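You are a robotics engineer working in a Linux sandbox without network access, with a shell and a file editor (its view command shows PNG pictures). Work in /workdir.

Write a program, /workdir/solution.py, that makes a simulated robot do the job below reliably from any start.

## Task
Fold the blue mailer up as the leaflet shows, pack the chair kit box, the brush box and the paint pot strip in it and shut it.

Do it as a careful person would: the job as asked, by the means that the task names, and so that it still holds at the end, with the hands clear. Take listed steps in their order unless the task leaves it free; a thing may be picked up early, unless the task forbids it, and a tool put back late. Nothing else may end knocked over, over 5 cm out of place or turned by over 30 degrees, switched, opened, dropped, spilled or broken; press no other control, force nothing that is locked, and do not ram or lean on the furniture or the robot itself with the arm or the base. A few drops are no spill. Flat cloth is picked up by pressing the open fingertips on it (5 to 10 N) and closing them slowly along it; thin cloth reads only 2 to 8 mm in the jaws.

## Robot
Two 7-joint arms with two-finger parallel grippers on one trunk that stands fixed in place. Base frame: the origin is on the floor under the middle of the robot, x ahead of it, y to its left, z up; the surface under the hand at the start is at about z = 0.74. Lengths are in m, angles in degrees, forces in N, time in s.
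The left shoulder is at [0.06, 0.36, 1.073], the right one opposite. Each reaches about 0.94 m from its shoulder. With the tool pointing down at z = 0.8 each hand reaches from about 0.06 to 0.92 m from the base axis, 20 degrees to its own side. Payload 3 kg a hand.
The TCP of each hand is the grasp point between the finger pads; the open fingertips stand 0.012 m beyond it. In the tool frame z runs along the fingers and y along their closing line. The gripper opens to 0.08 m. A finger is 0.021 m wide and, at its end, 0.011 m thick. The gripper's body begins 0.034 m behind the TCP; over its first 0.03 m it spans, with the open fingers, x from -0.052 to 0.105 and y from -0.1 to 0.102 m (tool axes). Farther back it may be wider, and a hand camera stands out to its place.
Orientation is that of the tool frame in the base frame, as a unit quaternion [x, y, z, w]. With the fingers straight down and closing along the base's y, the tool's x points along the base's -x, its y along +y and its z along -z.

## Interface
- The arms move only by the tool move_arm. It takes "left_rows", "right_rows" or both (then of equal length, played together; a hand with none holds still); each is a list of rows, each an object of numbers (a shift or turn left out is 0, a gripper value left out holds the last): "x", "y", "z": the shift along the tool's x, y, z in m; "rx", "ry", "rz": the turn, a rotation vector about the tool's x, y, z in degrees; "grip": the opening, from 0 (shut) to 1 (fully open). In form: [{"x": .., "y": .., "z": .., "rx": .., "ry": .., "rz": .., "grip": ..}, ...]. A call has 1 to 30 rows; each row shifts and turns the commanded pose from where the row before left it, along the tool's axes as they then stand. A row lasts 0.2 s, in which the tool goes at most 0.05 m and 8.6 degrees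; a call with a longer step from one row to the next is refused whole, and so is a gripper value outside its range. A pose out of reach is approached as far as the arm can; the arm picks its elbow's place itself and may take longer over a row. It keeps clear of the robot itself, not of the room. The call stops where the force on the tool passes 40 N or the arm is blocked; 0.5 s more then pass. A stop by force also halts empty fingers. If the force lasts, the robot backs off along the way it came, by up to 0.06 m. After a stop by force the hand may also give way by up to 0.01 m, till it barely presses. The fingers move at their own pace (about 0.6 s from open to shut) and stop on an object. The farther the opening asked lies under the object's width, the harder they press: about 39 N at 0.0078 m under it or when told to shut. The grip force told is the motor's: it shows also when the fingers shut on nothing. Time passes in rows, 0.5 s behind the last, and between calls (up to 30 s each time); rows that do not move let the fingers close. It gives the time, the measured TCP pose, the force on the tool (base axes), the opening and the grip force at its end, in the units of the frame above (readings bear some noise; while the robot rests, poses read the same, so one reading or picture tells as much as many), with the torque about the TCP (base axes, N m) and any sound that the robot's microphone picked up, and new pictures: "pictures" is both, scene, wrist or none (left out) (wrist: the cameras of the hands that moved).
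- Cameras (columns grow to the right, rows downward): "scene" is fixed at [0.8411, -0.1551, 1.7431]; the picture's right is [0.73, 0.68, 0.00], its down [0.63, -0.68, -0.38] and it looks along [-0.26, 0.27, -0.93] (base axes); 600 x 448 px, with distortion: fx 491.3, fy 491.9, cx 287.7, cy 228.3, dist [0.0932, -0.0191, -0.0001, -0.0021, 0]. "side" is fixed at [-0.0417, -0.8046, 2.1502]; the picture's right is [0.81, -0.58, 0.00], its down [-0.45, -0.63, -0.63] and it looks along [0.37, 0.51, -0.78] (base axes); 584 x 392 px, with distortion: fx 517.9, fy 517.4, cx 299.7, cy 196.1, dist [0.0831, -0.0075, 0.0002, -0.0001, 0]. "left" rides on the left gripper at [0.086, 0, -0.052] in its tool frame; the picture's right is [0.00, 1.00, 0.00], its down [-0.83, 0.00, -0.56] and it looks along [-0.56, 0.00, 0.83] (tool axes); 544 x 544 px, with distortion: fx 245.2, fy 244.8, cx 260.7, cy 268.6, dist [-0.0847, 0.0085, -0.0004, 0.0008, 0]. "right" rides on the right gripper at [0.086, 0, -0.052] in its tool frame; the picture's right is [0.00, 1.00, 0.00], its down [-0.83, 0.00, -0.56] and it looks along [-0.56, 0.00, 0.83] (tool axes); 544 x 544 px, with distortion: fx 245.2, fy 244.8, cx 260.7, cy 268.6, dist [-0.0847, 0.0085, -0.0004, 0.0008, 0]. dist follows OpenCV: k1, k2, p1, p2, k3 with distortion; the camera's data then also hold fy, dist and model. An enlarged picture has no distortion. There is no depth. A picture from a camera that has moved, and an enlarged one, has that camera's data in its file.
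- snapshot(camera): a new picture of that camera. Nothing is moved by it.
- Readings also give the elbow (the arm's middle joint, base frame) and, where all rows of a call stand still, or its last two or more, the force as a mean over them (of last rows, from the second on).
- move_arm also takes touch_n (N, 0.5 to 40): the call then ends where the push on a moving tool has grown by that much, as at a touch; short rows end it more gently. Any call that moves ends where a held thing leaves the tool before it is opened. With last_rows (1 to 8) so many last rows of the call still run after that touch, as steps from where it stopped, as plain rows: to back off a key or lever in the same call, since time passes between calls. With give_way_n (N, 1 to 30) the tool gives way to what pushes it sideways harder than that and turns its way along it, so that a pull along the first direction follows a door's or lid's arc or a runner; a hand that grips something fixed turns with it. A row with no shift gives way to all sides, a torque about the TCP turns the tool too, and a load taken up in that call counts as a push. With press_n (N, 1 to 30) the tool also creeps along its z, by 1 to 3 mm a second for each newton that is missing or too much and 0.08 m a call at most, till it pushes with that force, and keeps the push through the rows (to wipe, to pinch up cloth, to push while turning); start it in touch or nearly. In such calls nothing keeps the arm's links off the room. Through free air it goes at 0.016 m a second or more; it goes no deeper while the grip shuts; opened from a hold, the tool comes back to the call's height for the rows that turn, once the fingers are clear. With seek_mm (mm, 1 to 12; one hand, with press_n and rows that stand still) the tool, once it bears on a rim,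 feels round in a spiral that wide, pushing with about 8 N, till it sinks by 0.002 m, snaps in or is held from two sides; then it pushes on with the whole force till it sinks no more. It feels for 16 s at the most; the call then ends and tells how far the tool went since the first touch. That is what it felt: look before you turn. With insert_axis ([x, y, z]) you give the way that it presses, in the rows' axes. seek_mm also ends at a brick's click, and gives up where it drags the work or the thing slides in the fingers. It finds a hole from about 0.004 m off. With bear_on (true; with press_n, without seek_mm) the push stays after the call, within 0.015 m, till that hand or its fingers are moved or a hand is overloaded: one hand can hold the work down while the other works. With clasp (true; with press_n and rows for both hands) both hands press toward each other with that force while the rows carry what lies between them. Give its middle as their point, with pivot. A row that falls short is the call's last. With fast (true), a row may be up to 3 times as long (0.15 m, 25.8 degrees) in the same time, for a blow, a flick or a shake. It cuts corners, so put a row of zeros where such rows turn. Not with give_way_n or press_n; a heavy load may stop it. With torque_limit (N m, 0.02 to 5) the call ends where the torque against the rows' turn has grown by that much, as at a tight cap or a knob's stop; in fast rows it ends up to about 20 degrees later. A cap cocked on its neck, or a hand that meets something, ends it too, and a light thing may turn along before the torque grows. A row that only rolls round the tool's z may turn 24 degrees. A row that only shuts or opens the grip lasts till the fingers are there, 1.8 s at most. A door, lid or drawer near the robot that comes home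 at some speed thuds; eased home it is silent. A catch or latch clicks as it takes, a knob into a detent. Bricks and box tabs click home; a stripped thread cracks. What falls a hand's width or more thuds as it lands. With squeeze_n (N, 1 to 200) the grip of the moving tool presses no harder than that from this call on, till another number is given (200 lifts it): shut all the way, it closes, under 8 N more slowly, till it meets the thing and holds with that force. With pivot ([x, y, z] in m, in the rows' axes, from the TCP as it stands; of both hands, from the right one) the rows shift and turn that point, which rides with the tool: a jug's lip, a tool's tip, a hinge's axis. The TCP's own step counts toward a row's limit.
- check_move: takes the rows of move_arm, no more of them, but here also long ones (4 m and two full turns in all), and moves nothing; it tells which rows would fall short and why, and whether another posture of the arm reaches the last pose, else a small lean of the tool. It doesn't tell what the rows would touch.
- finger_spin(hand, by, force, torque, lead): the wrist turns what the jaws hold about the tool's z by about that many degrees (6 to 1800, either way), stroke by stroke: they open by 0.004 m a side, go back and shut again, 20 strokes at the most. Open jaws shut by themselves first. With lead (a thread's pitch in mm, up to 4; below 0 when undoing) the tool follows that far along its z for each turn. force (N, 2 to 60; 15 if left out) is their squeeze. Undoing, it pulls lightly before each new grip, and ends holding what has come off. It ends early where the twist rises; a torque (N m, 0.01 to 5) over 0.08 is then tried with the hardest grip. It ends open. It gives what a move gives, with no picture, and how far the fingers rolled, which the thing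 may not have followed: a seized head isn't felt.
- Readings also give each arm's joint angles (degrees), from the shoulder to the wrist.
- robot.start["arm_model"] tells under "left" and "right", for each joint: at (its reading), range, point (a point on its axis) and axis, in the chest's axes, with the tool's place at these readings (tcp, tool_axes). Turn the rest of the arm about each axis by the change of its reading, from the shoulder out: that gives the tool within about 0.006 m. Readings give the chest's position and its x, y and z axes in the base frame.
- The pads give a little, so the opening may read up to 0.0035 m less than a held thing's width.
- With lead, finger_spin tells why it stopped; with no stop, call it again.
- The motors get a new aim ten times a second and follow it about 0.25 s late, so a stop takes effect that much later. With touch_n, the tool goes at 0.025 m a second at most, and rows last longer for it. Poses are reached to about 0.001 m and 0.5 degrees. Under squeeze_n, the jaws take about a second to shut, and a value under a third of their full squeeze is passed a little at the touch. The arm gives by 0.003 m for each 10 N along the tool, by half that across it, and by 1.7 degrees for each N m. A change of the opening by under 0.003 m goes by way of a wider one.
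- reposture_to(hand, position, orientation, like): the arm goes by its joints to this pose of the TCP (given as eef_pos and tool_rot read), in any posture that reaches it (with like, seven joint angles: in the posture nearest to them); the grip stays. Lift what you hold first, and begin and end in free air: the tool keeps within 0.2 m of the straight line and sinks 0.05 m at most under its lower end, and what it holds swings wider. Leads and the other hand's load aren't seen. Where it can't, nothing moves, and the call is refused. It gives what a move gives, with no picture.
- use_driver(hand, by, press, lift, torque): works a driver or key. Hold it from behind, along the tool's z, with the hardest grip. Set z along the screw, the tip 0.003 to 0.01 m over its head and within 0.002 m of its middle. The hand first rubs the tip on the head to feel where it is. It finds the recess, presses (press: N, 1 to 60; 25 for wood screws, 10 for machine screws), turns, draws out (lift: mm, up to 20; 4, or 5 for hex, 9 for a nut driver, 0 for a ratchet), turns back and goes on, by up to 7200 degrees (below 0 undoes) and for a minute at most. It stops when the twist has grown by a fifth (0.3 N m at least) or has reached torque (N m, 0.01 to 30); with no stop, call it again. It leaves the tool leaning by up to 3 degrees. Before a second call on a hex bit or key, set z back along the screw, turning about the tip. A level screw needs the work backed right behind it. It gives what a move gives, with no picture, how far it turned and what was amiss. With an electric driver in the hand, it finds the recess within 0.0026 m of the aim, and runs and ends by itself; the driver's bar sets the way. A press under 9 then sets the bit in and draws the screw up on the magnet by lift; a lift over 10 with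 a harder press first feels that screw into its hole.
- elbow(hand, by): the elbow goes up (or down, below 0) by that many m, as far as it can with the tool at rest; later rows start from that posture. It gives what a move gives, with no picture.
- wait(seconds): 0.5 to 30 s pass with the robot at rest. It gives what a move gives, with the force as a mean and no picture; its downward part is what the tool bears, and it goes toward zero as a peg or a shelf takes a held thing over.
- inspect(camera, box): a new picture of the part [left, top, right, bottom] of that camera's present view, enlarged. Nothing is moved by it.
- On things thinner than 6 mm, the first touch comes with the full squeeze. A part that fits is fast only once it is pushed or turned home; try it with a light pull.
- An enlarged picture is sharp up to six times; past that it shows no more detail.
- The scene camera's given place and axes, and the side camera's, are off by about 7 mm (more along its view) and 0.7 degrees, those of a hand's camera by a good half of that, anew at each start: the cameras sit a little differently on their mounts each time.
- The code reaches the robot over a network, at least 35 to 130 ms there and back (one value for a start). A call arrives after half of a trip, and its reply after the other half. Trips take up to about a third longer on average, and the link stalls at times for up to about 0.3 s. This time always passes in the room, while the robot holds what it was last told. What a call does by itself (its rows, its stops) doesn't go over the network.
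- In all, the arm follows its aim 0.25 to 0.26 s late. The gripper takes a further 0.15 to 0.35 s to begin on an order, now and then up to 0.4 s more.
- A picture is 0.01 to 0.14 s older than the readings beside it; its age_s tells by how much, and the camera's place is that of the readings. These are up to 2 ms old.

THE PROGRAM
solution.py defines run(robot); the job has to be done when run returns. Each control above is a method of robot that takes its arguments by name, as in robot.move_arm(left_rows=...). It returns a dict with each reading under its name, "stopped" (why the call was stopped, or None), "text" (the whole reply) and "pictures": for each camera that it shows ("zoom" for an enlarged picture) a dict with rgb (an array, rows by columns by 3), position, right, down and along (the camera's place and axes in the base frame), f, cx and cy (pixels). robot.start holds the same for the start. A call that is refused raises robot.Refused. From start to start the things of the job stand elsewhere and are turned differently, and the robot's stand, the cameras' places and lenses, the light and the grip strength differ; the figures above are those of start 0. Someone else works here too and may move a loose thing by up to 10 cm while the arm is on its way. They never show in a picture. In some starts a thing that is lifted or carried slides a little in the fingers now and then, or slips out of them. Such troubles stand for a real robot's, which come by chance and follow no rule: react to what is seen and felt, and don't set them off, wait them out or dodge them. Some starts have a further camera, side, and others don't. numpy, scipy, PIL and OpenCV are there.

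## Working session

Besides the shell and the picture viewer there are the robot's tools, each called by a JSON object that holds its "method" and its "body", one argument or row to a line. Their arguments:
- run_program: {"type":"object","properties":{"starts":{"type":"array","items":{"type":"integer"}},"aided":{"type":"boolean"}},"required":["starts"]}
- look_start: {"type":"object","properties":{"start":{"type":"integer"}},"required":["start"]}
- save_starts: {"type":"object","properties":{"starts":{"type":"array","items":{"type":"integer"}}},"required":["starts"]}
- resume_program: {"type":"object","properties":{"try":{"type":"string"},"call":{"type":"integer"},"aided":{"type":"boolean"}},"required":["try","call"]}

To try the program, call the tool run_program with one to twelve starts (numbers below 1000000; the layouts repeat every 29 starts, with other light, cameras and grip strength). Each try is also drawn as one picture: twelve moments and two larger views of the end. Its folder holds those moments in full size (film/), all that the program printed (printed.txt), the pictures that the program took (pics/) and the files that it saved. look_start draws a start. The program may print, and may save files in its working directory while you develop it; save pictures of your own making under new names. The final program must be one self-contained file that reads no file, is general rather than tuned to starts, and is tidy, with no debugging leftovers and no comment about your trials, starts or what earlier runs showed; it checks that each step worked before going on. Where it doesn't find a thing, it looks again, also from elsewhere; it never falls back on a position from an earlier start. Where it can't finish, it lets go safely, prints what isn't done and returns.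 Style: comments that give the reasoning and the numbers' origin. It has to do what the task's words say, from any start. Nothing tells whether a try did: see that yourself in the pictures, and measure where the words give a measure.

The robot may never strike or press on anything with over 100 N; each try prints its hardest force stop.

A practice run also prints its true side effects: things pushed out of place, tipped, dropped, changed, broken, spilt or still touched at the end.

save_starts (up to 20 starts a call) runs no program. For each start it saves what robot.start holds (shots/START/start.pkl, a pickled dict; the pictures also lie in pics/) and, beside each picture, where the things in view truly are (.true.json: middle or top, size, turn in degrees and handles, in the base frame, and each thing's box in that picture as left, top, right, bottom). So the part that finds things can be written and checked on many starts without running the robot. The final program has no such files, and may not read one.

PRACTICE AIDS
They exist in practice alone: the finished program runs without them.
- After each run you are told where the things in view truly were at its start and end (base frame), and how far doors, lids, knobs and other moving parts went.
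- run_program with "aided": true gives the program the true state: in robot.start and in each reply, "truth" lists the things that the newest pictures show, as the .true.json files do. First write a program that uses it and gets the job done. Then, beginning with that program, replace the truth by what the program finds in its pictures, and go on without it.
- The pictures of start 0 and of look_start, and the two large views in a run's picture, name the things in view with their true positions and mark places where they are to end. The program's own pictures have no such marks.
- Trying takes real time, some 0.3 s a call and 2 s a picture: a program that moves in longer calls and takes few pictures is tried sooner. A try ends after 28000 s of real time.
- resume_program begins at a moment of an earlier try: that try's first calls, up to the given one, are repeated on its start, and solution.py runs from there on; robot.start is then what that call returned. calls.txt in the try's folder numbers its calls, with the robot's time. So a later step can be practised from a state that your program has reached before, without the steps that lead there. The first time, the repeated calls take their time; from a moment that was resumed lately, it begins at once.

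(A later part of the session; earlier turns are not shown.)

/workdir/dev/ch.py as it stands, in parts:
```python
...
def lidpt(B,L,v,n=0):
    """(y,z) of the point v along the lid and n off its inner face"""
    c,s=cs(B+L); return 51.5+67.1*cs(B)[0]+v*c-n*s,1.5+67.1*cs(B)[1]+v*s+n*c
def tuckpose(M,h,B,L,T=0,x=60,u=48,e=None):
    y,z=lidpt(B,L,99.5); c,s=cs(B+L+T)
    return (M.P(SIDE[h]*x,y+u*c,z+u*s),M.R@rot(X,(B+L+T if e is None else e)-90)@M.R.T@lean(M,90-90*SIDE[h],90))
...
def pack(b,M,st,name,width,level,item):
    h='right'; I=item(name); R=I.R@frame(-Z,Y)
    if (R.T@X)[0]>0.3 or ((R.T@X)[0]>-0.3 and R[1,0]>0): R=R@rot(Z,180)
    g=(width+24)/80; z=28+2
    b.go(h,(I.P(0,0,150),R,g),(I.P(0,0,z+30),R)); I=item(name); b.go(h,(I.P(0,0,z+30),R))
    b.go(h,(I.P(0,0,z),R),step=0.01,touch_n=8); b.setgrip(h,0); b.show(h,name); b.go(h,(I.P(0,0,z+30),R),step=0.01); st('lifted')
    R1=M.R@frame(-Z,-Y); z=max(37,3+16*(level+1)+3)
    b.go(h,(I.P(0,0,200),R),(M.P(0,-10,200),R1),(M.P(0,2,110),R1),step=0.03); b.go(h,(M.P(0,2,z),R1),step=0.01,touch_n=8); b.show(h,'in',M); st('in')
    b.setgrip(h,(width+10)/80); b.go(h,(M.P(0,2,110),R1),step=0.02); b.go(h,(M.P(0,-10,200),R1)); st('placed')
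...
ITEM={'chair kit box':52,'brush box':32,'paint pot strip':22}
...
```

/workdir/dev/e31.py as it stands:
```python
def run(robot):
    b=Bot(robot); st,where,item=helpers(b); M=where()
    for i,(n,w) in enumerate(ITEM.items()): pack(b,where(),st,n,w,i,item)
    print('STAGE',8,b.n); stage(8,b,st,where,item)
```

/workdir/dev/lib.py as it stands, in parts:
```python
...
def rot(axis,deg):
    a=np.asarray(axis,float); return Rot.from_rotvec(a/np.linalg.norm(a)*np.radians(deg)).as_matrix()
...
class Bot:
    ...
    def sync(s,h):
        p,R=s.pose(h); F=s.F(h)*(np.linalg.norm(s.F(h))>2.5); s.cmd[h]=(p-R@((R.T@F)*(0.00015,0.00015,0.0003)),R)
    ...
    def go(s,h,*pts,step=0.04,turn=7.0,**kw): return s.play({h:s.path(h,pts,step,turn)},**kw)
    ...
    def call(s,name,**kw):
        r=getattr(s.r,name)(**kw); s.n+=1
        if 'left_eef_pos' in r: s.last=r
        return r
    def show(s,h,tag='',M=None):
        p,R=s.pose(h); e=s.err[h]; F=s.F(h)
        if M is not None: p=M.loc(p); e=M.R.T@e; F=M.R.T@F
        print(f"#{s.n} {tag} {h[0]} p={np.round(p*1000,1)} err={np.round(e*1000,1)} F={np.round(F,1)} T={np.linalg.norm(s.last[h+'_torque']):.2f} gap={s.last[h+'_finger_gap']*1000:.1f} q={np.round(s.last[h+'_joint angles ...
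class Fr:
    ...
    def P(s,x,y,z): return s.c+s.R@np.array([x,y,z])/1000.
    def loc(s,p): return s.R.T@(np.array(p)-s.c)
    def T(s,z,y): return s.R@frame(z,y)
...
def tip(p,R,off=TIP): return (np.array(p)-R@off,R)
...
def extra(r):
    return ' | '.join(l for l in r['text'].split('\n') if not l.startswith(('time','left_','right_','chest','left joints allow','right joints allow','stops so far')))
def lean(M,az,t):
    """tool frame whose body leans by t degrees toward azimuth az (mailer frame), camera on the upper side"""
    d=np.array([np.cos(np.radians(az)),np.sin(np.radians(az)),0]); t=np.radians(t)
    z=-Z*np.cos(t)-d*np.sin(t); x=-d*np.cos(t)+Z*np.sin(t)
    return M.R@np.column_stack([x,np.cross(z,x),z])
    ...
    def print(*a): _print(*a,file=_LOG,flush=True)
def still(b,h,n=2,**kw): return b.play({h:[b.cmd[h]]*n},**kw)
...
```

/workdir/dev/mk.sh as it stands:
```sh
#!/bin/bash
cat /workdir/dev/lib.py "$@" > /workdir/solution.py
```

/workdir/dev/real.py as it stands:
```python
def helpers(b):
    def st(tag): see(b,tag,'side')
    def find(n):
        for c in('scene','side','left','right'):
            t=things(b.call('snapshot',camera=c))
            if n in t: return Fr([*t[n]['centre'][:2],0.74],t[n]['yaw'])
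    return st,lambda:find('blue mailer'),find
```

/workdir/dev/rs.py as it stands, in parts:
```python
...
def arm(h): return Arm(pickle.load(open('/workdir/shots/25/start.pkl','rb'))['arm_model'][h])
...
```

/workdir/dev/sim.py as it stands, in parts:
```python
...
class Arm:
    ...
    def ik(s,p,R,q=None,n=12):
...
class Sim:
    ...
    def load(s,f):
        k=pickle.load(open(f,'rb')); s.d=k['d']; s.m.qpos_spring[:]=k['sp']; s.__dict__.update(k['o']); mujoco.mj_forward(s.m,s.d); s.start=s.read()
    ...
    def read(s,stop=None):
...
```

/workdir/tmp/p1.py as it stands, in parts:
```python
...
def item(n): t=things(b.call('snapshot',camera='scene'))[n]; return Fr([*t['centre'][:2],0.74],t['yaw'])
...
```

{"method": "resume_program", "body": {
  "try": "055_start25",
  "call": 277,
  "aided": true
}}

```text
start 25: the program crashed; ended at 484 s after 51 calls; force stops 0; side effects: mailer left roll is still touched; picture: runs/056_start25/film.png
truly, at the start (base frame, m): blue mailer middle [0.596, 0.073, 0.741], turned -99.0 degrees; chair kit box middle [0.525, -0.408, 0.76], turned -6.0 degrees; blue mailer inside top [0.6, 0.073, 0.743], turned -99.0 degrees; brush box middle [0.534, -0.324, 0.76], turned -6.0 degrees; paint pot strip middle [0.542, -0.249, 0.76], turned -6.0 degrees; blue mailer left back ear middle [0.694, 0.167, 0.741], turned to 0.0 degrees (shut 90.0, open 0.0); blue mailer left outer wall middle [0.614, 0.194, 0.741], turned to -0.0 degrees (shut 90.0, open 0.0); blue mailer back wall middle [0.68, 0.061, 0.741], turned to -0.0 degrees (shut 90.0, open 0.0); blue mailer left wall top middle [0.619, 0.231, 0.741], turned to -0.0 degrees (shut 90.0, open 0.0); blue mailer left front ear middle [0.529, 0.192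, 0.741], turned to -0.0 degrees (shut 90.0, open 0.0); blue mailer left inner wall middle [0.625, 0.266, 0.741], turned to -0.0 degrees (shut 90.0, open 0.0); blue mailer left lid wing middle [0.777, 0.149, 0.741], turned to 0.0 degrees (shut 90.0, open 0.0); blue mailer front wall middle [0.512, 0.086, 0.741], turned to 0.0 degrees (shut 90.0, open 0.0); blue mailer lid middle [0.762, 0.048, 0.741], turned to -0.0 degrees (shut 90.0, open 0.0); blue mailer right back ear middle [0.662, -0.045, 0.741], turned to 0.0 degrees (shut 90.0, open 0.0); blue mailer right outer wall middle [0.578, -0.047, 0.741], turned to -0.0 degrees (shut 90.0, open 0.0)
truly, at the end (base frame, m): blue mailer middle [0.546, 0.119, 0.741], turned -90.0 degrees; chair kit box middle [0.532, -0.376, 0.76], turned -8.0 degrees; blue mailer inside top [0.55, 0.119, 0.743], turned -90.0 degrees; brush box middle [0.534, -0.323, 0.76], turned -6.0 degrees; paint pot strip middle [0.548, 0.121, 0.751], turned 91.0 degrees; blue mailer left wall top middle [0.546, 0.204, 0.808], turned to 94.7 degrees (shut 90.0, open 0.0); blue mailer left outer wall middle [0.546, 0.207, 0.775], turned to 89.9 degrees (shut 90.0, open 0.0); blue mailer left inner wall middle [0.546, 0.2, 0.775], turned to 84.7 degrees (shut 90.0, open 0.0); blue mailer left back ear middle [0.578, 0.204, 0.775], turned to 89.5 degrees (shut 90.0, open 0.0); blue mailer right lid wing middle [0.642, 0.043, 0.847], turned to 94.4 degrees (shut 90.0, open 0.0); blue mailer front wall middle [0.494, 0.119, 0.775], turned to 89.5 degrees (shut 90.0, open 0.0); blue mailer right wall top middle [0.546, 0.034, 0.809], turned to 88.4 degrees (shut 90.0, open 0.0); blue mailer left lid wing middle [0.643, 0.194, 0.847], turned to 93.1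 degrees (shut 90.0, open 0.0); blue mailer back wall middle [0.6, 0.119, 0.775], turned to 84.9 degrees (shut 90.0, open 0.0); blue mailer right back ear middle [0.577, 0.034, 0.775], turned to 89.4 degrees (shut 90.0, open 0.0); blue mailer right outer wall middle [0.546, 0.03, 0.775], turned to 89.6 degrees (shut 90.0, open 0.0)
truly, parts that move: blue mailer left back ear turns from 90 (shut) to 0 (open) degrees: 0 at the start, 0 to 90.8 on the way, 89.5 at the end; blue mailer left outer wall turns from 90 (shut) to 0 (open) degrees: -0 at the start, -0 to 90.3 on the way, 89.9 at the end; blue mailer back wall turns from 90 (shut) to 0 (open) degrees: -0 at the start, -0 to 84.9 on the way, 84.9 at the end; blue mailer left wall top turns from 90 (shut) to 0 (open) degrees: -0 at the start, -0 to 94.7 on the way, 94.7 at the end; blue mailer left front ear turns from 90 (shut) to 0 (open) degrees: -0 at the start, -0 to -0 on the way, -0 at the end; blue mailer left inner wall turns from 90 (shut) to 0 (open) degrees: -0 at the start, -0 to 93.6 on the way, 84.7 at the end; blue mailer left lid wing turns from 90 (shut) to 0 (open) degrees: 0 at the start, 0 to 172 on the way, 93.1 at the end; blue mailer front wall turns from 90 (shut) to 0 (open) degrees: 0 at the start, 0 to 90.1 on the way, 89.5 at the end
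Traceback (most recent call last):
  File "solution.py", line 397, in run
    print('STAGE',8,b.n); stage(8,b,st,where,item)
                          ~~~~~^^^^^^^^^^^^^^^^^^^
  File "solution.py", line 366, in stage
    if k==8: shut(b,M,R,st); side_unpin(b,M,L); st('end')
             ~~~~^^^^^^^^^^
  File "solution.py", line 241, in shut
    b.go(h,under(lam+40,180,x=180),under(lam,180,-36,x=130),under(lam,180,-36),step=0.03); st('under')
    ~~~~^^^^^^^^^^^^^^^^^^^^^^^^^^^^^^^^^^^^^^^^^^^^^^^^^^^^^^^^^^^^^^^^^^^^^^^^^^^^^^^^^
  File "solution.py", line 60, in go
    def go(s,h,*pts,step=0.04,turn=7.0,**kw): return s.play({h:s.path(h,pts,step,turn)},**kw)
                                                     ~~~~~~^^^^^^^^^^^^^^^^^^^^^^^^^^^^^^^^^^
  File "solution.py", line 48, in play
    if 'out of reach' in note and max(np.linalg.norm(s.err[h]) for h in paths)>0.004 and 'press_n' not in kw: raise RuntimeError('short')
                                                                                                              ^^^^^^^^^^^^^^^^^^^^^^^^^^^
RuntimeError: short
```

```bash
cd /workdir; dev/lg 1 260 | sed -E 's/ (L|R)(BE|FE|IW|OW|WT)=[0-9]+//g'
```

```text
/workdir/runs/056_start25
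   stopped in row 4 (right hand): the force on the tool changed by as much as was asked; the commanded pose now lies on the row's line, as far along as t
#8 chair kit box r p=[ 530.4 -380.4  779.8] err=[ 0.7 -0.2 -0.1] F=[-1.2  1.   1.4] T=0.05 gap=0.1 q=[-32, 26, 24, 140, -32, 19, 26]
   [10] lifted: BW=84 FW=90 LLW=93 L=-67 | [0.546, 0.118, 0.741] yaw -90.0 tilt 0
   stopped in row 8 (right hand): the force on the tool changed by as much as was asked; the commanded pose now lies on the row's line, as far along as t
#12 in r p=[ 1.1  3.2 44.1] err=[1.1 1.2 7.1] F=[0.  0.7 0.8] T=0.04 gap=0.1 q=[11, 57, 40, 91, -45, 50, -22]
   [13] in: BW=84 FW=90 L=-73 | [0.546, 0.118, 0.741] yaw -90.0 tilt 0
   [17] placed: BW=84 FW=90 LLW=93 L=-67 RLW=94 | [0.546, 0.118, 0.742] yaw -90.0 tilt 0
   stopped in row 3 (right hand): the force on the tool changed by as much as was asked; the commanded pose now lies on the row's line, as far along as t
#24 brush box r p=[ 534.1 -322.7  780.2] err=[0.  0.  0.1] F=[-0.6 -0.1  1.9] T=0.03 gap=0.3 q=[-24, 26, 23, 139, -31, 20, 33]
   [26] lifted: BW=84 FW=90 LLW=93 L=-67 | [0.546, 0.119, 0.742] yaw -90.0 tilt 0
   stopped in row 8 (right hand): the force on the tool changed by as much as was asked; the commanded pose now lies on the row's line, as far along as t
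#28 in r p=[ 0.5  2.7 43.8] err=[0.5 0.7 5.8] F=[-0.3  0.   0.6] T=0.06 gap=0.3 q=[11, 56, 40, 91, -45, 50, -21]
   [29] in: BW=85 FW=90 L=-75 | [0.546, 0.119, 0.741] yaw -90.0 tilt 0
   [33] placed: BW=85 FW=90 LLW=93 L=-67 RLW=94 | [0.546, 0.119, 0.742] yaw -90.0 tilt 0
#40 paint pot strip r p=[ 541.8 -249.1  769.4] err=[ 0.3 -0.7  0.4] F=[-0.4  0.6  0.9] T=0.05 gap=19.7 q=[-14, 29, 22, 135, -32, 21, 43]
   [42] lifted: BW=85 FW=90 LLW=93 L=-67 | [0.546, 0.119, 0.742] yaw -90.0 tilt 0
#44 in r p=[-0.6  1.9 53.4] err=[-0.6 -0.1 -0.6] F=[ 0.6  0.3 -0.9] T=0.05 gap=19.7 q=[11, 56, 40, 91, -44, 50, -22]
   [45] in: BW=85 FW=90 L=-67 | [0.546, 0.119, 0.742] yaw -90.0 tilt 0
   [49] placed: BW=85 FW=90 LLW=93 L=-67 RLW=94 | [0.546, 0.119, 0.742] yaw -90.0 tilt 0
STAGE 8 49
   right hand out of reach, approached as far as the arm can: row 16 (row 16: joint 2, 5 at its end (1 is at the shoulder); short by 0.004 m and 4.0 degr
```

View /workdir/runs/056_start25/film.png

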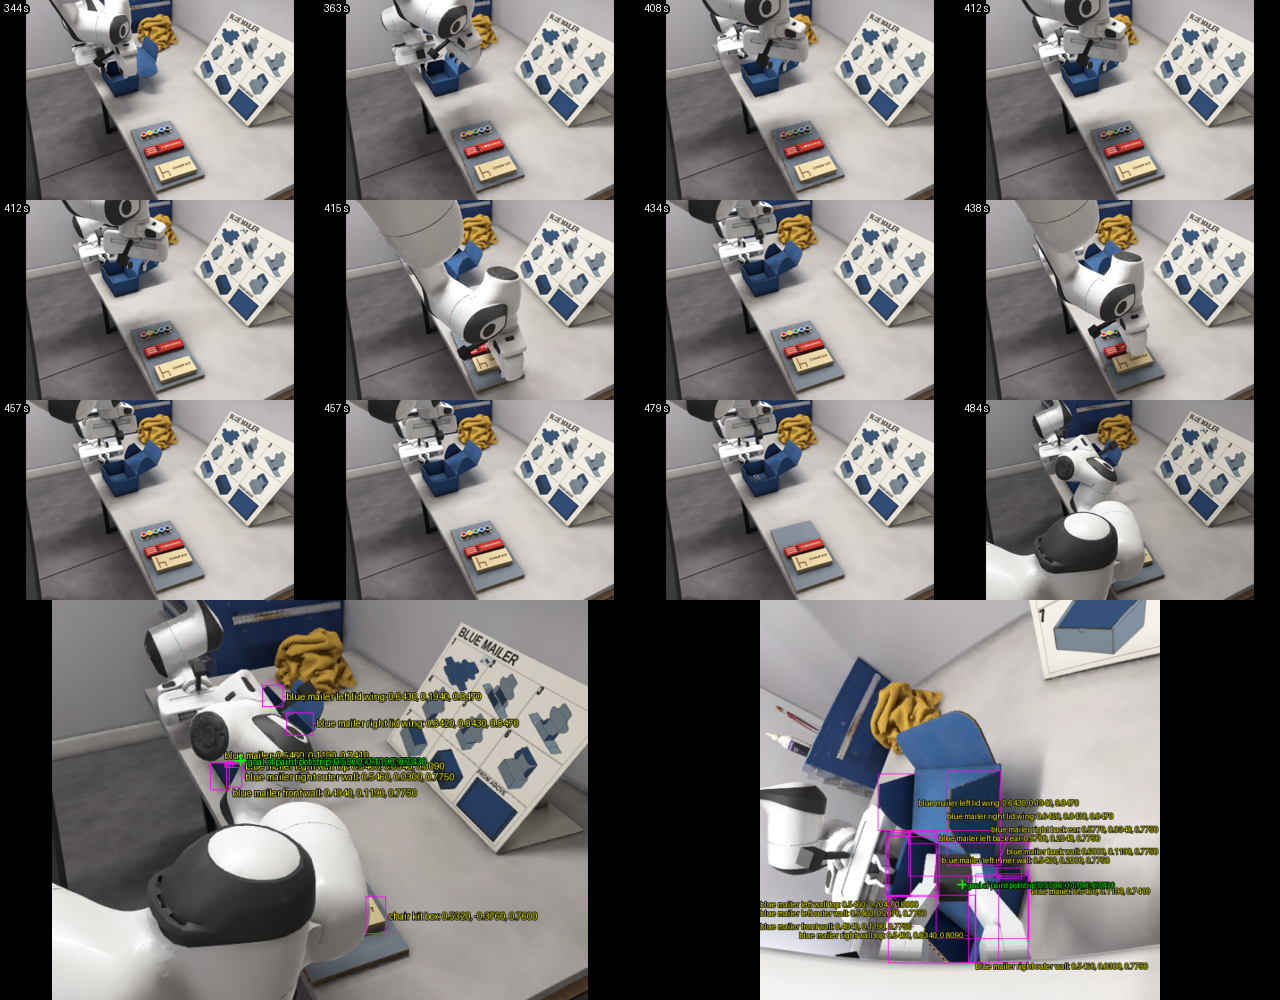

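```bash
cd /workdir; tail -1 runs/056_start25/log.txt; cat dev/sim.py | head -150; python3 - <<'E'
import pickle
m=pickle.load(open('/workdir/shots/25/start.pkl','rb'))['arm_model']
for h in m:
    print(h)
    for k,v in m[h].items():
        if isinstance(v,list) and isinstance(v[0],dict):
            for j in v: print('  ',j)
        else: print('  ',k,v)
E
```

```text
   right hand out of reach, approached as far as the arm can: row 16 (row 16: joint 2, 5 at its end (1 is at the shoulder); short by 0.004 m and 4.0 degr
"""Offline replica: card with crease law, two floating compliant hands, arm IK for reach."""
import mujoco, numpy as np, cv2, pickle, copy
from scipy.spatial import ConvexHull
from scipy.spatial.transform import Rotation as Rot
def rect(x0,x1,y0,y1): return [(x0,y0),(x1,y0),(x1,y1),(x0,y1)]
def mir(P,sx=1,sy=1): return [(x*sx,y*sy) for x,y in P]
EAR=[(85,54.3),(127,54.3),(132,59),(132,101),(107,114.5),(85,116)]
WING=[(77.2,121.7),(86.7,122.5),(96.4,125.8),(105.6,131.1),(115.8,140),(125.6,150.3),(135,163),(135,191),(77.2,212.2)]
TUCK=[(72.5,218.1),(72.5,259),(69.6,270),(61.5,278),(50.5,281)]
PAN={'front wall':('base',(0,-51.5),(0,-1),170,rect(-85,85,-117,-51.5)),
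     'back wall':('base',(0,51.5),(0,1),170,rect(-85,85,51.5,118.6)),
     'lid':('back wall',(0,118.6),(0,1),155,rect(-77.5,77.5,118.6,218.1)),
     'tuck':('lid',(0,218.1),(0,1),145,TUCK+mir(TUCK,-1)[::-1])}
for n,s in(('left',-1),('right',1)):
    PAN[n+' front ear']=('front wall',(85*s,-85),(s,0),62,mir(EAR,s,-1))
    PAN[n+' back ear']=('back wall',(85*s,85),(s,0),62,mir(EAR,s))
    PAN[n+' outer wall']=('base',(88.2*s,0),(s,0),103,mir(rect(88.2,155.3,-52.7,52.7),s))
    PAN[n+' wall top']=(n+' outer wall',(155.3*s,0),(s,0),97,mir(rect(155.3,162.2,-48.7,48.7),s))
    PAN[n+' inner wall']=(n+' wall top',(162.2*s,0),(s,0),97,mir([(162.2,-48.5),(226.5,-45.6),(226.5,45.6),(162.2,48.5)],s))
    PAN[n+' lid wing']=('lid',(77.2*s,167),(s,0),90,mir(WING,s))
ITEMS={'chair kit box':(112,52,16),'brush box':(125,32,16),'paint pot strip':(108,22,16)}
def V(a): return ' '.join(f'{v:.6g}' for v in np.ravel(a))
def boxv(x0,x1,y0,y1,z0,z1): return np.array([(x,y,z) for x in(x0,x1) for y in(y0,y1) for z in(z0,z1)],float)
def cylv(r,z0,z1,n=14): return np.array([(r*np.cos(a),r*np.sin(a),z) for a in np.arange(n)*2*np.pi/n for z in(z0,z1)])
class Arm:
    def __init__(s,m):
        s.at=np.radians(m['at']); s.rng=np.radians(m['range']); s.pt=np.array(m['point'])+[0,0,1.073]; s.ax=np.array(m['axis']); s.ax/=np.linalg.norm(s.ax,axis=1)[:,None]
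        s.tcp=np.array(m['tcp'])+[0,0,1.073]; s.R=Rot.from_matrix(np.array(m['tool_axes']).T).as_matrix(); s.q=s.at.copy()
    def fk(s,q):
        R=np.eye(3); t=np.zeros(3); P=[];A=[]
        for i in range(7):
            P.append(R@s.pt[i]+t); A.append(R@s.ax[i])
            Q=cv2.Rodrigues(s.ax[i]*(q[i]-s.at[i]))[0]; t=t+R@(s.pt[i]-Q@s.pt[i]); R=R@Q
        return R@s.tcp+t,R@s.R,np.array(P),np.array(A)
    def ik(s,p,R,q=None,n=12):
        q=(s.q if q is None else q).copy(); mid=s.rng.mean(1); half=(s.rng[:,1]-s.rng[:,0])/2
        for k in range(n):
            p1,R1,P,A=s.fk(q); e=np.r_[p-p1,0.3*cv2.Rodrigues(R@R1.T)[0].ravel()]
            J=np.vstack([np.cross(A,p1-P).T,0.3*A.T]); Ji=J.T@np.linalg.inv(J@J.T+1e-4*np.eye(6))
            u=(q-mid)/half; g=-0.3*u**7-0.02*np.array([q[0],0,q[2],0,q[4],0,0])
            dq=Ji@e+(k<n-3)*(np.eye(7)-np.linalg.pinv(J)@J)@g
            q=np.clip(q+dq*min(1,0.3/np.abs(dq).max()),s.rng[:,0],s.rng[:,1])
        p1,R1,_,_=s.fk(q); return q,np.linalg.norm(p1-p)+0.2*np.linalg.norm(cv2.Rodrigues(R@R1.T)[0])
    def balls(s,q):
        p,R,P,A=s.fk(q); out=[]; A[4]*=np.sign(A[4]@(P[4]-P[3]))
        def cap(a,b,r): out.extend([(*(a+(b-a)*t),r) for t in np.linspace(0,1,4)])
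        cap(P[3]-0.06*A[3],P[3]+0.06*A[3],0.06); cap(P[4]-0.31*A[4],P[4]-0.21*A[4],0.06)
        cap(P[4]-0.2*A[4]-0.05*A[5],P[4]-0.075*A[5],0.04); cap(P[5]-0.07*A[5],P[5]+0.01*A[5],0.052)
        w=p-0.207*R[:,2]; cap(w-0.045*R[:,2],w+0.08*R[:,2],0.045); cap(P[5],w,0.05)
        cap(p+R@[0,-0.075,-0.062],p+R@[0,0.075,-0.062],0.036); cap(p+R@[0.05,0,-0.075],p+R@[0.09,0,-0.06],0.025)
        return np.array(out)
class Sim:
    class Refused(Exception): pass
    def __init__(s,edge=0.452,c=(0.458,0.1),yaw=-90,start=25,mu=0.4,kc=0.145,weak=0.85,board=(0.6,-0.33,0),items=False,exc=1):
        s.meshes={}; s.shape={}; s.edge=edge; s.kc=kc; s.weak=weak; s.My={}; s.e=np.full(len(PAN),20.)
        def geom(name,v,extra=''):
            v=np.array(v,float)/1000; lo,hi=v.min(0),v.max(0); s.shape[name]=v
            if len(v)==8 and (np.isclose(v,lo)|np.isclose(v,hi)).all(): s.shape[name]=v-(lo+hi)/2; return f'<geom name="{name}" type="box" pos="{V((lo+hi)/2)}" size="{V((hi-lo)/2)}" {extra}/>'
            s.meshes[name]=v; return f'<geom name="{name}" type="mesh" mesh="{name}" {extra}/>'
        def panel(n,org):
            if n=='base': h=(0,0); poly=rect(-88.2,88.2,-51.5,51.5); x=f'<body name="base" pos="{c[0]} {c[1]} 0.7415" euler="0 0 {yaw}"><freejoint/>'
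            else:
                _,h,d,L,poly=PAN[n]; k=kc*L/170/0.35*(s.weak if 'wall top' in n else s.weak*1.05 if 'inner' in n else 1); s.My[n]=k*0.35
                x=f'<body name="{n}" pos="{V((np.r_[h,0]-np.r_[org,0])/1000)}"><joint name="{n}" axis="{d[1]} {-d[0]} 0" stiffness="{k}" damping="{k*0.01}" frictionloss="{k*0.35*0.1}" solimpfriction="0.999 0.9999 0.001" solreffriction="0.005 1" armature="2e-5" range="-120 178"/>'
            if n=='base':
                x+=geom(n,boxv(-79.3,79.3,-51.5,51.5,-1.5,1.5),'density="270"')
                for k,g in enumerate((-1,1)):
                    x+=geom(f'base{k}',boxv(*sorted((83.8*g,88.2*g)),-51.5,51.5,-1.5,1.5),'density="270"')
                    for j,e in enumerate((-1,1)): x+=geom(f'base{k}{j}',boxv(*sorted((79.3*g,83.8*g)),*sorted((11*e,51.5*e)),-1.5,1.5),'density="270"')
            else: x+=geom(n,[(a-h[0],b-h[1],z) for a,b in poly for z in(-1.5,1.5)],'density="270"')
            if 'inner' in n: x+=geom(n.split()[0]+' tab',boxv(*sorted((64*d[0],67.8*d[0])),-9,9,-1.4,1.4),'density="270"')
            return x+''.join(panel(k,h) for k,v in PAN.items() if v[0]==n)+'</body>'
        body=panel('base',None)+geom('table',boxv(edge*1e3,edge*1e3+700,-600,700,705,740)); eq=''; act=''
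        Rb=Rot.from_euler('z',board[2],degrees=True)
        body+=geom('board',Rb.apply(boxv(-75,75,-125,125,740,752))+[board[0]*1e3,board[1]*1e3,0])
        for (n,d),o in zip(ITEMS.items(),(-85,0,75)):
            body+=f'<body name="{n}" pos="{V(Rb.apply([0,o/1e3,0.76])+[board[0],board[1],0])}" euler="0 0 {board[2]}">'+'<freejoint/>'*items+geom(n,boxv(-d[0]/2,d[0]/2,-d[1]/2,d[1]/2,-8,8),'mass="0.04"')+'</body>'
        st=pickle.load(open(f'/workdir/shots/{start}/start.pkl','rb')); s.arm={h:Arm(st['arm_model'][h]) for h in('left','right')}; s.cmd={}
        for h in('left','right'):
            p=np.array(st[h+'_eef_pos']); H=h[0].upper(); s.cmd[h]=(p,np.diag([-1.,1,-1]))
            body+=f'<body name="m{h}" mocap="true" pos="{V(p)}" quat="0 0 1 0"/><body name="w{h}" pos="{V(p)}" quat="0 0 1 0" gravcomp="1"><freejoint/><inertial pos="0 0 0" mass="20" diaginertia=".3 .3 .3"/><body name="{h}" gravcomp="1"><inertial pos="0 0 0" mass=".3" diaginertia=".002 .002 .002"/>'
            for i,a in enumerate(np.eye(3)): body+=f'<joint name="{h}s{i}" type="slide" axis="{V(a)}" stiffness="{(6667,6667,3333)[i]}" damping="100"/>'
            for i,a in enumerate(np.eye(3)): body+=f'<joint name="{h}r{i}" axis="{V(a)}" stiffness="33.7" damping=".6"/>'
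            body+=geom(H+'body',boxv(-31,31,-100,100,-100,-35))+geom(H+'cyl',cylv(51,-160,-43))+geom(H+'cam',boxv(81,102,-12,12,-72,-49))
            for g in(1,-1):
                f=H+('+' if g>0 else '-')
                body+=f'<body name="{f}" gravcomp="1"><inertial pos="0 0 0" mass=".1" diaginertia="1e-4 1e-4 1e-4"/><joint name="{f}" type="slide" axis="0 {g} 0" range="0 .04" damping="30" armature="1" solreflimit=".005 1" solimplimit=".99 .999 .001"/>'
                body+=geom(f+'tip',boxv(-10.5,10.5,0,11*g,-7,12),'condim="4"')+geom(f+'shank',np.r_[boxv(-10.5,10.5,1*g,13*g,-7,-7),boxv(-10.5,10.5,6*g,26*g,-34,-34)])+'</body>'
            body+='</body></body>'
            eq+=f'<weld body1="w{h}" body2="m{h}" solref=".01 1" solimp=".999 .9999 .001"/><joint joint1="{H}+" joint2="{H}-" solref=".005 1" solimp=".999 .9999 .001"/>'
            act+=f'<position name="{h}" joint="{H}+" kp="20000" forcerange="-78 78"/>'
        for n,g in(('left',-1),('right',1)): eq+=f'<connect name="{n}" site1="tab{n}" site2="slot{n}" active="false" solref=".01 1"/>'
        for n,g in(('left',-1),('right',1)):
            body=body.replace(f'<geom name="{n} inner wall"',f'<site name="tab{n}" pos="{g*0.0668} 0 0"/><geom name="{n} inner wall"').replace('<geom name="base"',f'<site name="slot{n}" pos="{g*0.0813} 0 0.0003"/><geom name="base"')
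        ex=''.join(f'<exclude body1="{a}" body2="{n} {e} ear"/>' for n in('left','right') for e in('front','back') for a in('base',n+' outer wall')[:exc])+''.join(f'<exclude body1="{H}+" body2="{H}-"/>' for H in'LR')
        xml=f'''<mujoco><option timestep=".0025" integrator="implicitfast" cone="elliptic" impratio="20" tolerance="1e-6" jacobian="sparse"/><default><geom friction="{mu} .002 0" solref=".005 1" solimp=".98 .999 .0005"/></default>
        <asset>{''.join(f'<mesh name="{n}" vertex="{V(v)}"/>' for n,v in s.meshes.items())}</asset><worldbody>{body}</worldbody><contact>{ex}</contact><equality>{eq}</equality><actuator>{act}</actuator></mujoco>'''
        s.m=mujoco.MjModel.from_xml_string(xml); s.d=mujoco.MjData(s.m); m,d=s.m,s.d
        s.adr=np.array([m.joint(n).qposadr[0] for n in PAN]); s.jid=np.array([m.joint(n).id for n in PAN]); s.M=np.array([s.My[n] for n in PAN]); s.gn=[m.geom(i).name for i in range(m.ngeom)]
        for H in'LR':
            for g in'+-': d.joint(H+g).qpos=0.04
        d.ctrl[:]=0.04; s.grip={h:1. for h in s.cmd}; s.bear={}; s.sq={h:26 for h in s.cmd}; s.frames=[]; s.touch={}; s.notes={}; s.sound=[]; s.rec=None; s.pk=0
        s.faces={}
        for i,n in enumerate(s.gn):
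            v=m.mesh_vert[m.mesh_vertadr[m.geom_dataid[i]]:][:m.mesh_vertnum[m.geom_dataid[i]]].astype(float) if n in s.meshes else s.shape[n]; hl=ConvexHull(v); F={}
            for t,e in zip(hl.simplices,hl.equations): F.setdefault(tuple(np.round(e[:3],2)+0.),set()).update(t)
            s.faces[n]=[]
            for e,t in F.items():
                P=v[list(t)]; u=P[0]-P.mean(0); w=np.cross(e,u); s.faces[n].append((np.array(e),P[np.argsort(np.arctan2((P-P.mean(0))@w,(P-P.mean(0))@u))]))
        s.run(0.2); s.start=s.read()
    def save(s,f): pickle.dump(dict(d=copy.copy(s.d),sp=s.m.qpos_spring.copy(),o={k:getattr(s,k) for k in('cmd','grip','bear','sq','arm','e')}),open(f,'wb'))
    def load(s,f):
        k=pickle.load(open(f,'rb')); s.d=k['d']; s.m.qpos_spring[:]=k['sp']; s.__dict__.update(k['o']); mujoco.mj_forward(s.m,s.d); s.start=s.read()
    def preset(s,c,yaw,**A):
        '''A: initials=(angle, largest past fold)'''
        s.d.qpos[:7]=[*c,0.7416,np.cos(np.radians(yaw/2)),0,0,np.sin(np.radians(yaw/2))]
        for i,n in enumerate(PAN):
            k=''.join(w[0] for w in n.split()).upper()
            if k in A:
                th,mx=A[k]; s.e[i]=max(20,(0.5 if mx>0 else 0.6)*abs(mx)+4); s.d.qpos[s.adr[i]]=np.radians(th); s.m.qpos_spring[s.adr[i]]=np.radians(mx-np.sign(mx)*s.e[i])
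        mujoco.mj_forward(s.m,s.d); s.run(0.5); s.start=s.read()
    def pose(s,n): b=s.d.body(n); return b.xpos.copy(),b.xmat.reshape(3,3).copy()
    def force(s,h):
        a=s.m.joint(h+'s0').qposadr[0]; q=s.d.qpos[a:a+6]; R=s.pose(h)[1]; return R@(q[:3]*(6667,6667,3333)),R@q[3:]*33.7
    def tick(s,tgt):
        m,d=s.m,s.d
        for i,h in enumerate(('left','right')):
            p,R=tgt[h]; d.mocap_pos[i]=p; mujoco.mju_mat2Quat(d.mocap_quat[i],np.ascontiguousarray(R).ravel())
            now=d.joint(h[0].upper()+'+').qpos[0]; want=max(s.grip[h]*0.04 if s.grip[h]>0.01 else -1,now-s.sq[h]/1e4)
            d.ctrl[i]+=np.clip(want-d.ctrl[i],-0.00067,0.00067)
        th=np.degrees(d.qpos[s.adr]); r=np.degrees(m.qpos_spring[s.adr])
        s.e=np.maximum(s.e,np.where(th>0,0.5,0.6)*abs(th)+4); m.qpos_spring[s.adr]=np.radians(np.clip(r,th-s.e,th+s.e)); m.jnt_stiffness[s.jid]=s.M/np.radians(s.e)
        mujoco.mj_step(m,d,nstep=4)
    def watch(s):
        f=np.zeros(6); o={}
        for i in range(s.d.ncon):
            c=s.d.contact[i]; a,b=sorted((s.gn[c.geom1],s.gn[c.geom2]))
            if b in('table','board') and a[0] not in'LR' or a in('table','board'): continue
            mujoco.mj_contactForce(s.m,s.d,i,f); o[a,b]=o.get((a,b),0)+f[0]
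        for k,v in o.items():
            if v>0.3: s.touch[k]=max(s.touch.get(k,0),v)
    def run(s,T,to=None,press=None):
        a=dict(s.cmd); to=to or {}; n=int(round(T/0.01)); off={h:np.zeros(3) for h in a}
        w={h:cv2.Rodrigues(a[h][1].T@to[h][1])[0].ravel() for h in to}; pr={**s.bear,**(press or {})}
        for k in range(1,n+1):
            for h,(N,ax) in pr.items():
                u=s.cmd[h][1]@ax; f=-s.force(h)[0]@u; off[h]=off[h]+u*0.01*(max(0.016,0.002*N) if f<0.3 else np.clip(0.0015*(N-f),-0.03,0.03))
            for h in a: s.cmd[h]=(a[h][0]+off[h]+(to[h][0]-a[h][0])*k/n,a[h][1]@cv2.Rodrigues(w[h]*k/n)[0]) if h in to else (a[h][0]+off[h],a[h][1])
            s.tick(s.cmd)
            if k%5==0: s.watch()
left
   at [15.61, 15.63, 5.61, 106.24, -1.78, 58.2, 21.94]
   range [[-164.0, 164.0], [-99.0, 99.0], [-164.0, 164.0], [6.0, 174.0], [-164.0, 164.0], [-33.0, 179.0], [-209.0, 119.0]]
   point [[0.06, 0.36, 0.0], [0.06, 0.36, 0.0], [0.142, 0.3371, 0.3043], [0.216, 0.3081, 0.2822], [0.56, 0.1722, 0.15], [0.56, 0.1722, 0.15], [0.6416, 0.1393, 0.043]]
   axis [[0.0, 0.0, -1.0], [0.269, 0.9631, 0.0], [-0.2595, 0.0725, -0.963], [0.3584, 0.9332, -0.0263], [-0.7884, 0.3176, 0.5268], [0.3737, 0.9275, 0.0001], [-0.0001, 0.0, 1.0]]
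   slides [False, False, False, False, False, False, False]
   tcp [0.6416, 0.1393, -0.057]
   tool_axes [[-1.0, 0.0, -0.0001], [0.0, 1.0, 0.0], [0.0001, 0.0, -1.0]]
right
   at [3.78, -31.12, 4.59, 148.06, 2.66, 63.0, 6.5]
   range [[-164.0, 164.0], [-99.0, 99.0], [-164.0, 164.0], [6.0, 174.0], [-164.0, 164.0], [-33.0, 179.0], [-209.0, 119.0]]
   point [[0.06, -0.36, 0.0], [0.06, -0.36, 0.0], [-0.103, -0.3708, 0.2705], [-0.0331, -0.3595, 0.313], [0.3435, -0.3127, 0.2121], [0.3435, -0.3127, 0.2121], [0.431, -0.3028, 0.1051]]
   axis [[0.0, 0.0, 1.0], [-0.0659, 0.9978, 0.0], [-0.5157, -0.034, 0.8561], [-0.1341, 0.9901, -0.0414], [0.8853, 0.1009, -0.454], [-0.1132, 0.9936, 0.0], [0.0, 0.0, -1.0]]
   slides [False, False, False, False, False, False, False]
   tcp [0.431, -0.3028, 0.0051]
   tool_axes [[-1.0, -0.0001, 0.0], [-0.0001, 1.0, 0.0], [0.0, 0.0, -1.0]]
```

```bash
cd /workdir; grep -h " r p=" runs/052_start25/log.txt runs/053_start25/log.txt | cut -c1-160; sed -n '/^def shut/,/^ITEM/p' dev/ch.py | head -30 >/dev/null; python3 dev/rs.py <<'E'
M=Fr([0.546,0.119,0.74],-90); h='right'
def pose(P,psi,g,x=50,t=90): return tip(M.P(SIDE[h]*x,P[0],P[1]),M.R@rot(X,psi-180)@M.R.T@lean(M,90-90*SIDE[h],t))
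B=86
def under(l,psi,n=-15,**k): return pose(lidpt(B,l-B,76,n),psi,0,**k)
for name,p in dict(a=under(68,180,x=180),b=under(28,180,-36,x=130),c=under(28,180,-36),d=under(105,120),e=pose((0,90),182,0),t=tuckpose(M,h,57,-47,45,e=55),t2=tuckpose(M,h,97,-35,80)).items():
    A=arm(h); rng=np.random.default_rng(0); sols=set()
    for k in range(12):
        q=np.radians([20,20,10,120,rng.uniform(-130,130),60,rng.uniform(-180,100)]); q,e=A.ik(*p,q=q,n=60)
        if e<0.002: sols.add(tuple(np.round(np.degrees(q)/5).astype(int)*5))
    print(name,np.round(M.loc(p[0])*1000),[list(map(int,s)) for s in sols][:3])
E
```

```text
#23 grab r p=[ 58.5 -50.9  58.3] err=[0.5 0.6 0.3] F=[ 1.8 -1.6 10.1] T=0.05 gap=2.8 q=[-7, 50, 43, 122, -31, 6, -38]
#39 tuck r p=[ 58.  213.6 114.4] err=[ 0.1 -0.   0.1] F=[-0.1 -0.2  0.3] T=0.03 gap=2.5 q=[-4, 82, 46, 58, 58, 55, 88]
#1  r p=[ 61.7  51.  185.7] err=[ 1.7 -1.2  0.2] F=[0.2 0.3 1.3] T=0.05 gap=2.8 q=[-31, 72, 69, 109, 63, 30, -18]
a [192.  99. 133.] [[-10, 45, 20, 105, 85, 75, 30], [-10, 50, 25, 105, 85, 75, 30], [-15, 50, 30, 105, 80, 70, 30]]
b [142. 140.  72.] [[-10, 65, 25, 85, 80, 70, 30], [-10, 65, 25, 85, 80, 65, 30], [-15, 65, 35, 90, 75, 65, 35]]
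c [ 62. 140.  72.] [[-5, 70, 30, 80, 80, 60, 35], [0, 70, 30, 80, 80, 60, 35], [0, 70, 30, 80, 85, 60, 35]]
d [ 62.  51. 146.] [[-5, 50, 35, 105, 95, 60, 85], [-10, 50, 35, 105, 95, 60, 85], [-10, 50, 40, 105, 90, 55, 85]]
e [62. -0. 90.] [[-5, 55, 35, 110, 95, 60, 15], [-10, 55, 35, 110, 95, 60, 15], [-5, 50, 30, 110, 100, 60, 15]]
t [ 60. 214. 114.] [[5, 75, 30, 60, 80, 65, 85], [5, 75, 30, 60, 75, 65, 85], [0, 75, 30, 60, 75, 65, 85]]
t2 [ 60.  52. 186.] [[-10, 45, 35, 110, 95, 60, -25], [-5, 40, 30, 110, 100, 65, -25], [-10, 45, 40, 110, 90, 55, -25]]
```

```bash
cd /workdir; python3 - <<'E'
s=open('dev/ch.py').read()
s=s.replace("""I=item(name); b.go(h,(I.P(0,0,z+30),R))
""","""I=item(name)
    room=[9,9]
    for o,w in ITEM.items():
        q=I.loc(item(o).c)*1000
        if o!=name and abs(q[0])<70: room[int(q[1]>0)]=min(9,(abs(q[1])-(w+width)/2-11)/2)
    I=Fr(I.P(0,(room[1]-room[0])/2,0),I.yaw); print('room',room); b.go(h,(I.P(0,0,z+30),R,(width+sum(room))/80)); still(b,h,2)
""")
s=s.replace("""    b.go(h,under(lam+40,180,x=180),under(lam,180,-36,x=130)""","""    jump(b,h,under(lam+60,180,x=200,n=-60),[-10,45,20,105,85,75,30]); b.show(h,'jumped',M)
    b.go(h,under(lam+40,180,x=180),under(lam,180,-36,x=130)""")
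s+='''def jump(b,h,pose,like):
    r=b.call('reposture_to',hand=h,position=[float(v) for v in pose[0]],orientation=[float(v) for v in Rot.from_matrix(pose[1]).as_quat()],like=like); b.sync(h)
    if extra(r): print('  ',extra(r)[:300])
'''
s=s.replace("z=max(37,3+16*(level+1)+3)","z=max(46,3+16*(level+1)+3+1)").replace("g=(width+24)/80; z=28+2","g=(width+24)/80; z=28+4")
open('dev/ch.py','w').write(s)
E
dev/mk.sh dev/ch.py dev/real.py dev/e31.py
```

```text
(no output)
```

{"method": "resume_program", "body": {
  "try": "055_start25",
  "call": 277,
  "aided": true
}}

```text
start 25: the program ran to its end; ended at 527 s after 88 calls; force stops 0; side effects: none; picture: runs/057_start25/film.png
truly, at the start (base frame, m): blue mailer middle [0.596, 0.073, 0.741], turned -99.0 degrees; chair kit box middle [0.525, -0.408, 0.76], turned -6.0 degrees; blue mailer inside top [0.6, 0.073, 0.743], turned -99.0 degrees; brush box middle [0.534, -0.324, 0.76], turned -6.0 degrees; paint pot strip middle [0.542, -0.249, 0.76], turned -6.0 degrees; blue mailer left back ear middle [0.694, 0.167, 0.741], turned to 0.0 degrees (shut 90.0, open 0.0); blue mailer left outer wall middle [0.614, 0.194, 0.741], turned to -0.0 degrees (shut 90.0, open 0.0); blue mailer back wall middle [0.68, 0.061, 0.741], turned to -0.0 degrees (shut 90.0, open 0.0); blue mailer left wall top middle [0.619, 0.231, 0.741], turned to -0.0 degrees (shut 90.0, open 0.0); blue mailer left front ear middle [0.529, 0.192, 0.741], turned to -0.0 degrees (shut 90.0, open 0.0); blue mailer left inner wall middle [0.625, 0.266, 0.741], turned to -0.0 degrees (shut 90.0, open 0.0); blue mailer left lid wing middle [0.777, 0.149, 0.741], turned to 0.0 degrees (shut 90.0, open 0.0); blue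 mailer front wall middle [0.512, 0.086, 0.741], turned to 0.0 degrees (shut 90.0, open 0.0); blue mailer lid middle [0.762, 0.048, 0.741], turned to -0.0 degrees (shut 90.0, open 0.0); blue mailer right back ear middle [0.662, -0.045, 0.741], turned to 0.0 degrees (shut 90.0, open 0.0); blue mailer right outer wall middle [0.578, -0.047, 0.741], turned to -0.0 degrees (shut 90.0, open 0.0)
truly, at the end (base frame, m): blue mailer middle [0.544, 0.118, 0.741], turned -91.0 degrees; chair kit box middle [0.533, -0.375, 0.76], turned -7.0 degrees; blue mailer inside top [0.548, 0.118, 0.743], turned -91.0 degrees; brush box middle [0.534, -0.324, 0.76], turned -6.0 degrees; paint pot strip middle [0.546, 0.118, 0.751], turned 89.0 degrees; blue mailer left wall top middle [0.546, 0.203, 0.808], turned to 94.6 degrees (shut 90.0, open 0.0); blue mailer right wall top middle [0.542, 0.033, 0.809], turned to 86.2 degrees (shut 90.0, open 0.0); blue mailer left outer wall middle [0.546, 0.207, 0.775], turned to 89.6 degrees (shut 90.0, open 0.0); blue mailer left lid wing middle [0.549, 0.194, 0.787], turned to 93.0 degrees (shut 90.0, open 0.0); blue mailer right outer wall middle [0.542, 0.03, 0.775], turned to 89.6 degrees (shut 90.0, open 0.0); blue mailer left front ear middle [0.515, 0.204, 0.775], turned to 89.4 degrees (shut 90.0, open 0.0); blue mailer right lid wing middle [0.545, 0.043, 0.787], turned to 94.4 degrees (shut 90.0, open 0.0); blue mailer right front ear middle [0.511, 0.034, 0.775], turned to 89.4 degrees (shut 90.0, open 0.0); blue mailer right inner wall middle [0.542, 0.037, 0.776], turned to 93.2 degrees (shut 90.0, open 0.0); blue mailer right back ear middle [0.572, 0.032, 0.774], turned to 89.4 degrees (shut 90.0, open 0.0); blue mailer left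 back ear middle [0.576, 0.203, 0.774], turned to 89.4 degrees (shut 90.0, open 0.0)
truly, parts that move: blue mailer left back ear turns from 90 (shut) to 0 (open) degrees: 0 at the start, 0 to 90.8 on the way, 89.4 at the end; blue mailer left outer wall turns from 90 (shut) to 0 (open) degrees: -0 at the start, -0 to 90.3 on the way, 89.6 at the end; blue mailer back wall turns from 90 (shut) to 0 (open) degrees: -0 at the start, -0 to 88.9 on the way, 87.9 at the end; blue mailer left wall top turns from 90 (shut) to 0 (open) degrees: -0 at the start, -0 to 94.7 on the way, 94.6 at the end; blue mailer left front ear turns from 90 (shut) to 0 (open) degrees: -0 at the start, -0 to 89.4 on the way, 89.4 at the end; blue mailer left inner wall turns from 90 (shut) to 0 (open) degrees: -0 at the start, -0 to 90.9 on the way, 84.7 at the end; blue mailer left lid wing turns from 90 (shut) to 0 (open) degrees: 0 at the start, 0 to 93.2 on the way, 93 at the end; blue mailer front wall turns from 90 (shut) to 0 (open) degrees: 0 at the start, 0 to 89.7 on the way, 85 at the end
```

```bash
cd /workdir; dev/lg 1 200 | sed -E 's/ (L|R)(BE|FE|IW|OW|WT)=[0-9]+//g'
```

```text
/workdir/runs/057_start25
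room [9, 9]
   stopped in row 4 (right hand): the force on the tool changed by as much as was asked; the commanded pose now lies on the row's line, as far along as t
#12 chair kit box r p=[ 530.1 -379.9  780. ] err=[ 0.4 -1.   0.2] F=[0.3 0.6 0.6] T=0.01 gap=0.2 q=[-32, 26, 24, 140, -32, 19, 27]
   [14] lifted: BW=84 FW=90 LLW=93 L=-67 | [0.546, 0.118, 0.741] yaw -90.0 tilt 0
#16 in r p=[ 0.3  2.7 46.9] err=[0.3 0.7 0.9] F=[-0.6 -0.3  0.5] T=0.09 gap=0.2 q=[11, 56, 40, 91, -45, 50, -21]
   [17] in: BW=84 FW=90 | [0.546, 0.118, 0.741] yaw -90.0 tilt 0
   [21] placed: BW=84 FW=90 LLW=93 L=-67 RLW=94 | [0.546, 0.118, 0.742] yaw -90.0 tilt 0
room [np.float64(-1.0874274364752132), 9]
   stopped in row 3 (right hand): the force on the tool changed by as much as was asked; the commanded pose now lies on the row's line, as far along as t
#32 brush box r p=[ 535.1 -318.3  780.2] err=[0.2 0.7 0.1] F=[0.5 0.  0.7] T=0.00 gap=0.0 q=[-24, 26, 24, 139, -32, 20, 34]
   [34] lifted: BW=85 FW=90 LLW=93 L=-67 | [0.546, 0.118, 0.742] yaw -90.0 tilt 0
#36 in r p=[ 1.8  2.5 45.4] err=[ 1.8  0.5 -0.6] F=[-0.  -0.6  0.8] T=0.05 gap=0.0 q=[11, 56, 40, 92, -44, 49, -21]
   [37] in: BW=85 FW=90 | [0.546, 0.119, 0.741] yaw -90.0 tilt 0
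   [41] placed: BW=85 FW=90 LLW=93 L=-67 RLW=94 | [0.546, 0.119, 0.742] yaw -90.0 tilt 0
room [9, 9]
#52 paint pot strip r p=[ 542.5 -249.1  770.5] err=[-0.3 -0.1  0. ] F=[-0.3 -0.2  0.2] T=0.03 gap=19.5 q=[-15, 29, 23, 135, -32, 21, 42]
   [54] lifted: BW=85 FW=90 LLW=93 L=-67 | [0.546, 0.119, 0.742] yaw -90.0 tilt 0
#56 in r p=[ 0.6  1.6 55.4] err=[ 0.6 -0.4  0.4] F=[-0.1 -0.8  0.6] T=0.05 gap=19.5 q=[11, 55, 40, 91, -44, 51, -22]
   [57] in: BW=85 FW=90 | [0.546, 0.119, 0.742] yaw -90.0 tilt 0
   [61] placed: BW=85 FW=90 LLW=93 L=-67 RLW=94 | [0.546, 0.119, 0.741] yaw -90.0 tilt 0
STAGE 8 61
#63 jumped r p=[212.5 119.4 142.1] err=[-0.3  0.7 -1.2] F=[-0.5  0.3  0.2] T=0.03 gap=32.3 q=[-11, 48, 20, 101, 84, 76, 33]
   [65] under: BW=85 FW=90 LLW=93 L=-67 RLW=94 TF=46 | [0.546, 0.119, 0.741] yaw -90.0 tilt 0
   [67] upright: FW=90 LLW=93 L=16 RLW=94 TF=46 | [0.545, 0.119, 0.741] yaw -90.0 tilt 0
   [71] e=54.0: LLW=93 L=40 RLW=94 TF=78 | [0.545, 0.119, 0.741] yaw -91.0 tilt 0
   [74] e=38.0: LLW=93 L=59 RLW=94 TF=100 | [0.546, 0.119, 0.741] yaw -90.0 tilt 0
   [76] e=32.0: LLW=93 L=64 RLW=94 TF=101 | [0.546, 0.119, 0.741] yaw -90.0 tilt 0
   [79] e=21.0: LLW=93 L=73 RLW=94 TF=95 | [0.546, 0.119, 0.741] yaw -90.0 tilt 0
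   [82] low: LLW=93 RLW=94 TF=90 | [0.544, 0.118, 0.741] yaw -91.0 tilt 0
#83  r p=[ 63.3 -47.1  83.9] err=[1.3 1.  3.2] F=[4.2 1.7 5.8] T=0.45 gap=61.8 q=[-2, 48, 29, 119, 104, 65, 8]
   [84] pressed: LLW=93 RLW=94 TF=90 | [0.544, 0.118, 0.741] yaw -91.0 tilt 0
   [86] shut: BW=88 FW=85 LLW=93 L=88 RLW=94 TF=90 | [0.544, 0.118, 0.741] yaw -91.0 tilt 0
   [88] end: LLW=93 RLW=94 | [0.544, 0.118, 0.741] yaw -91.0 tilt 0
```

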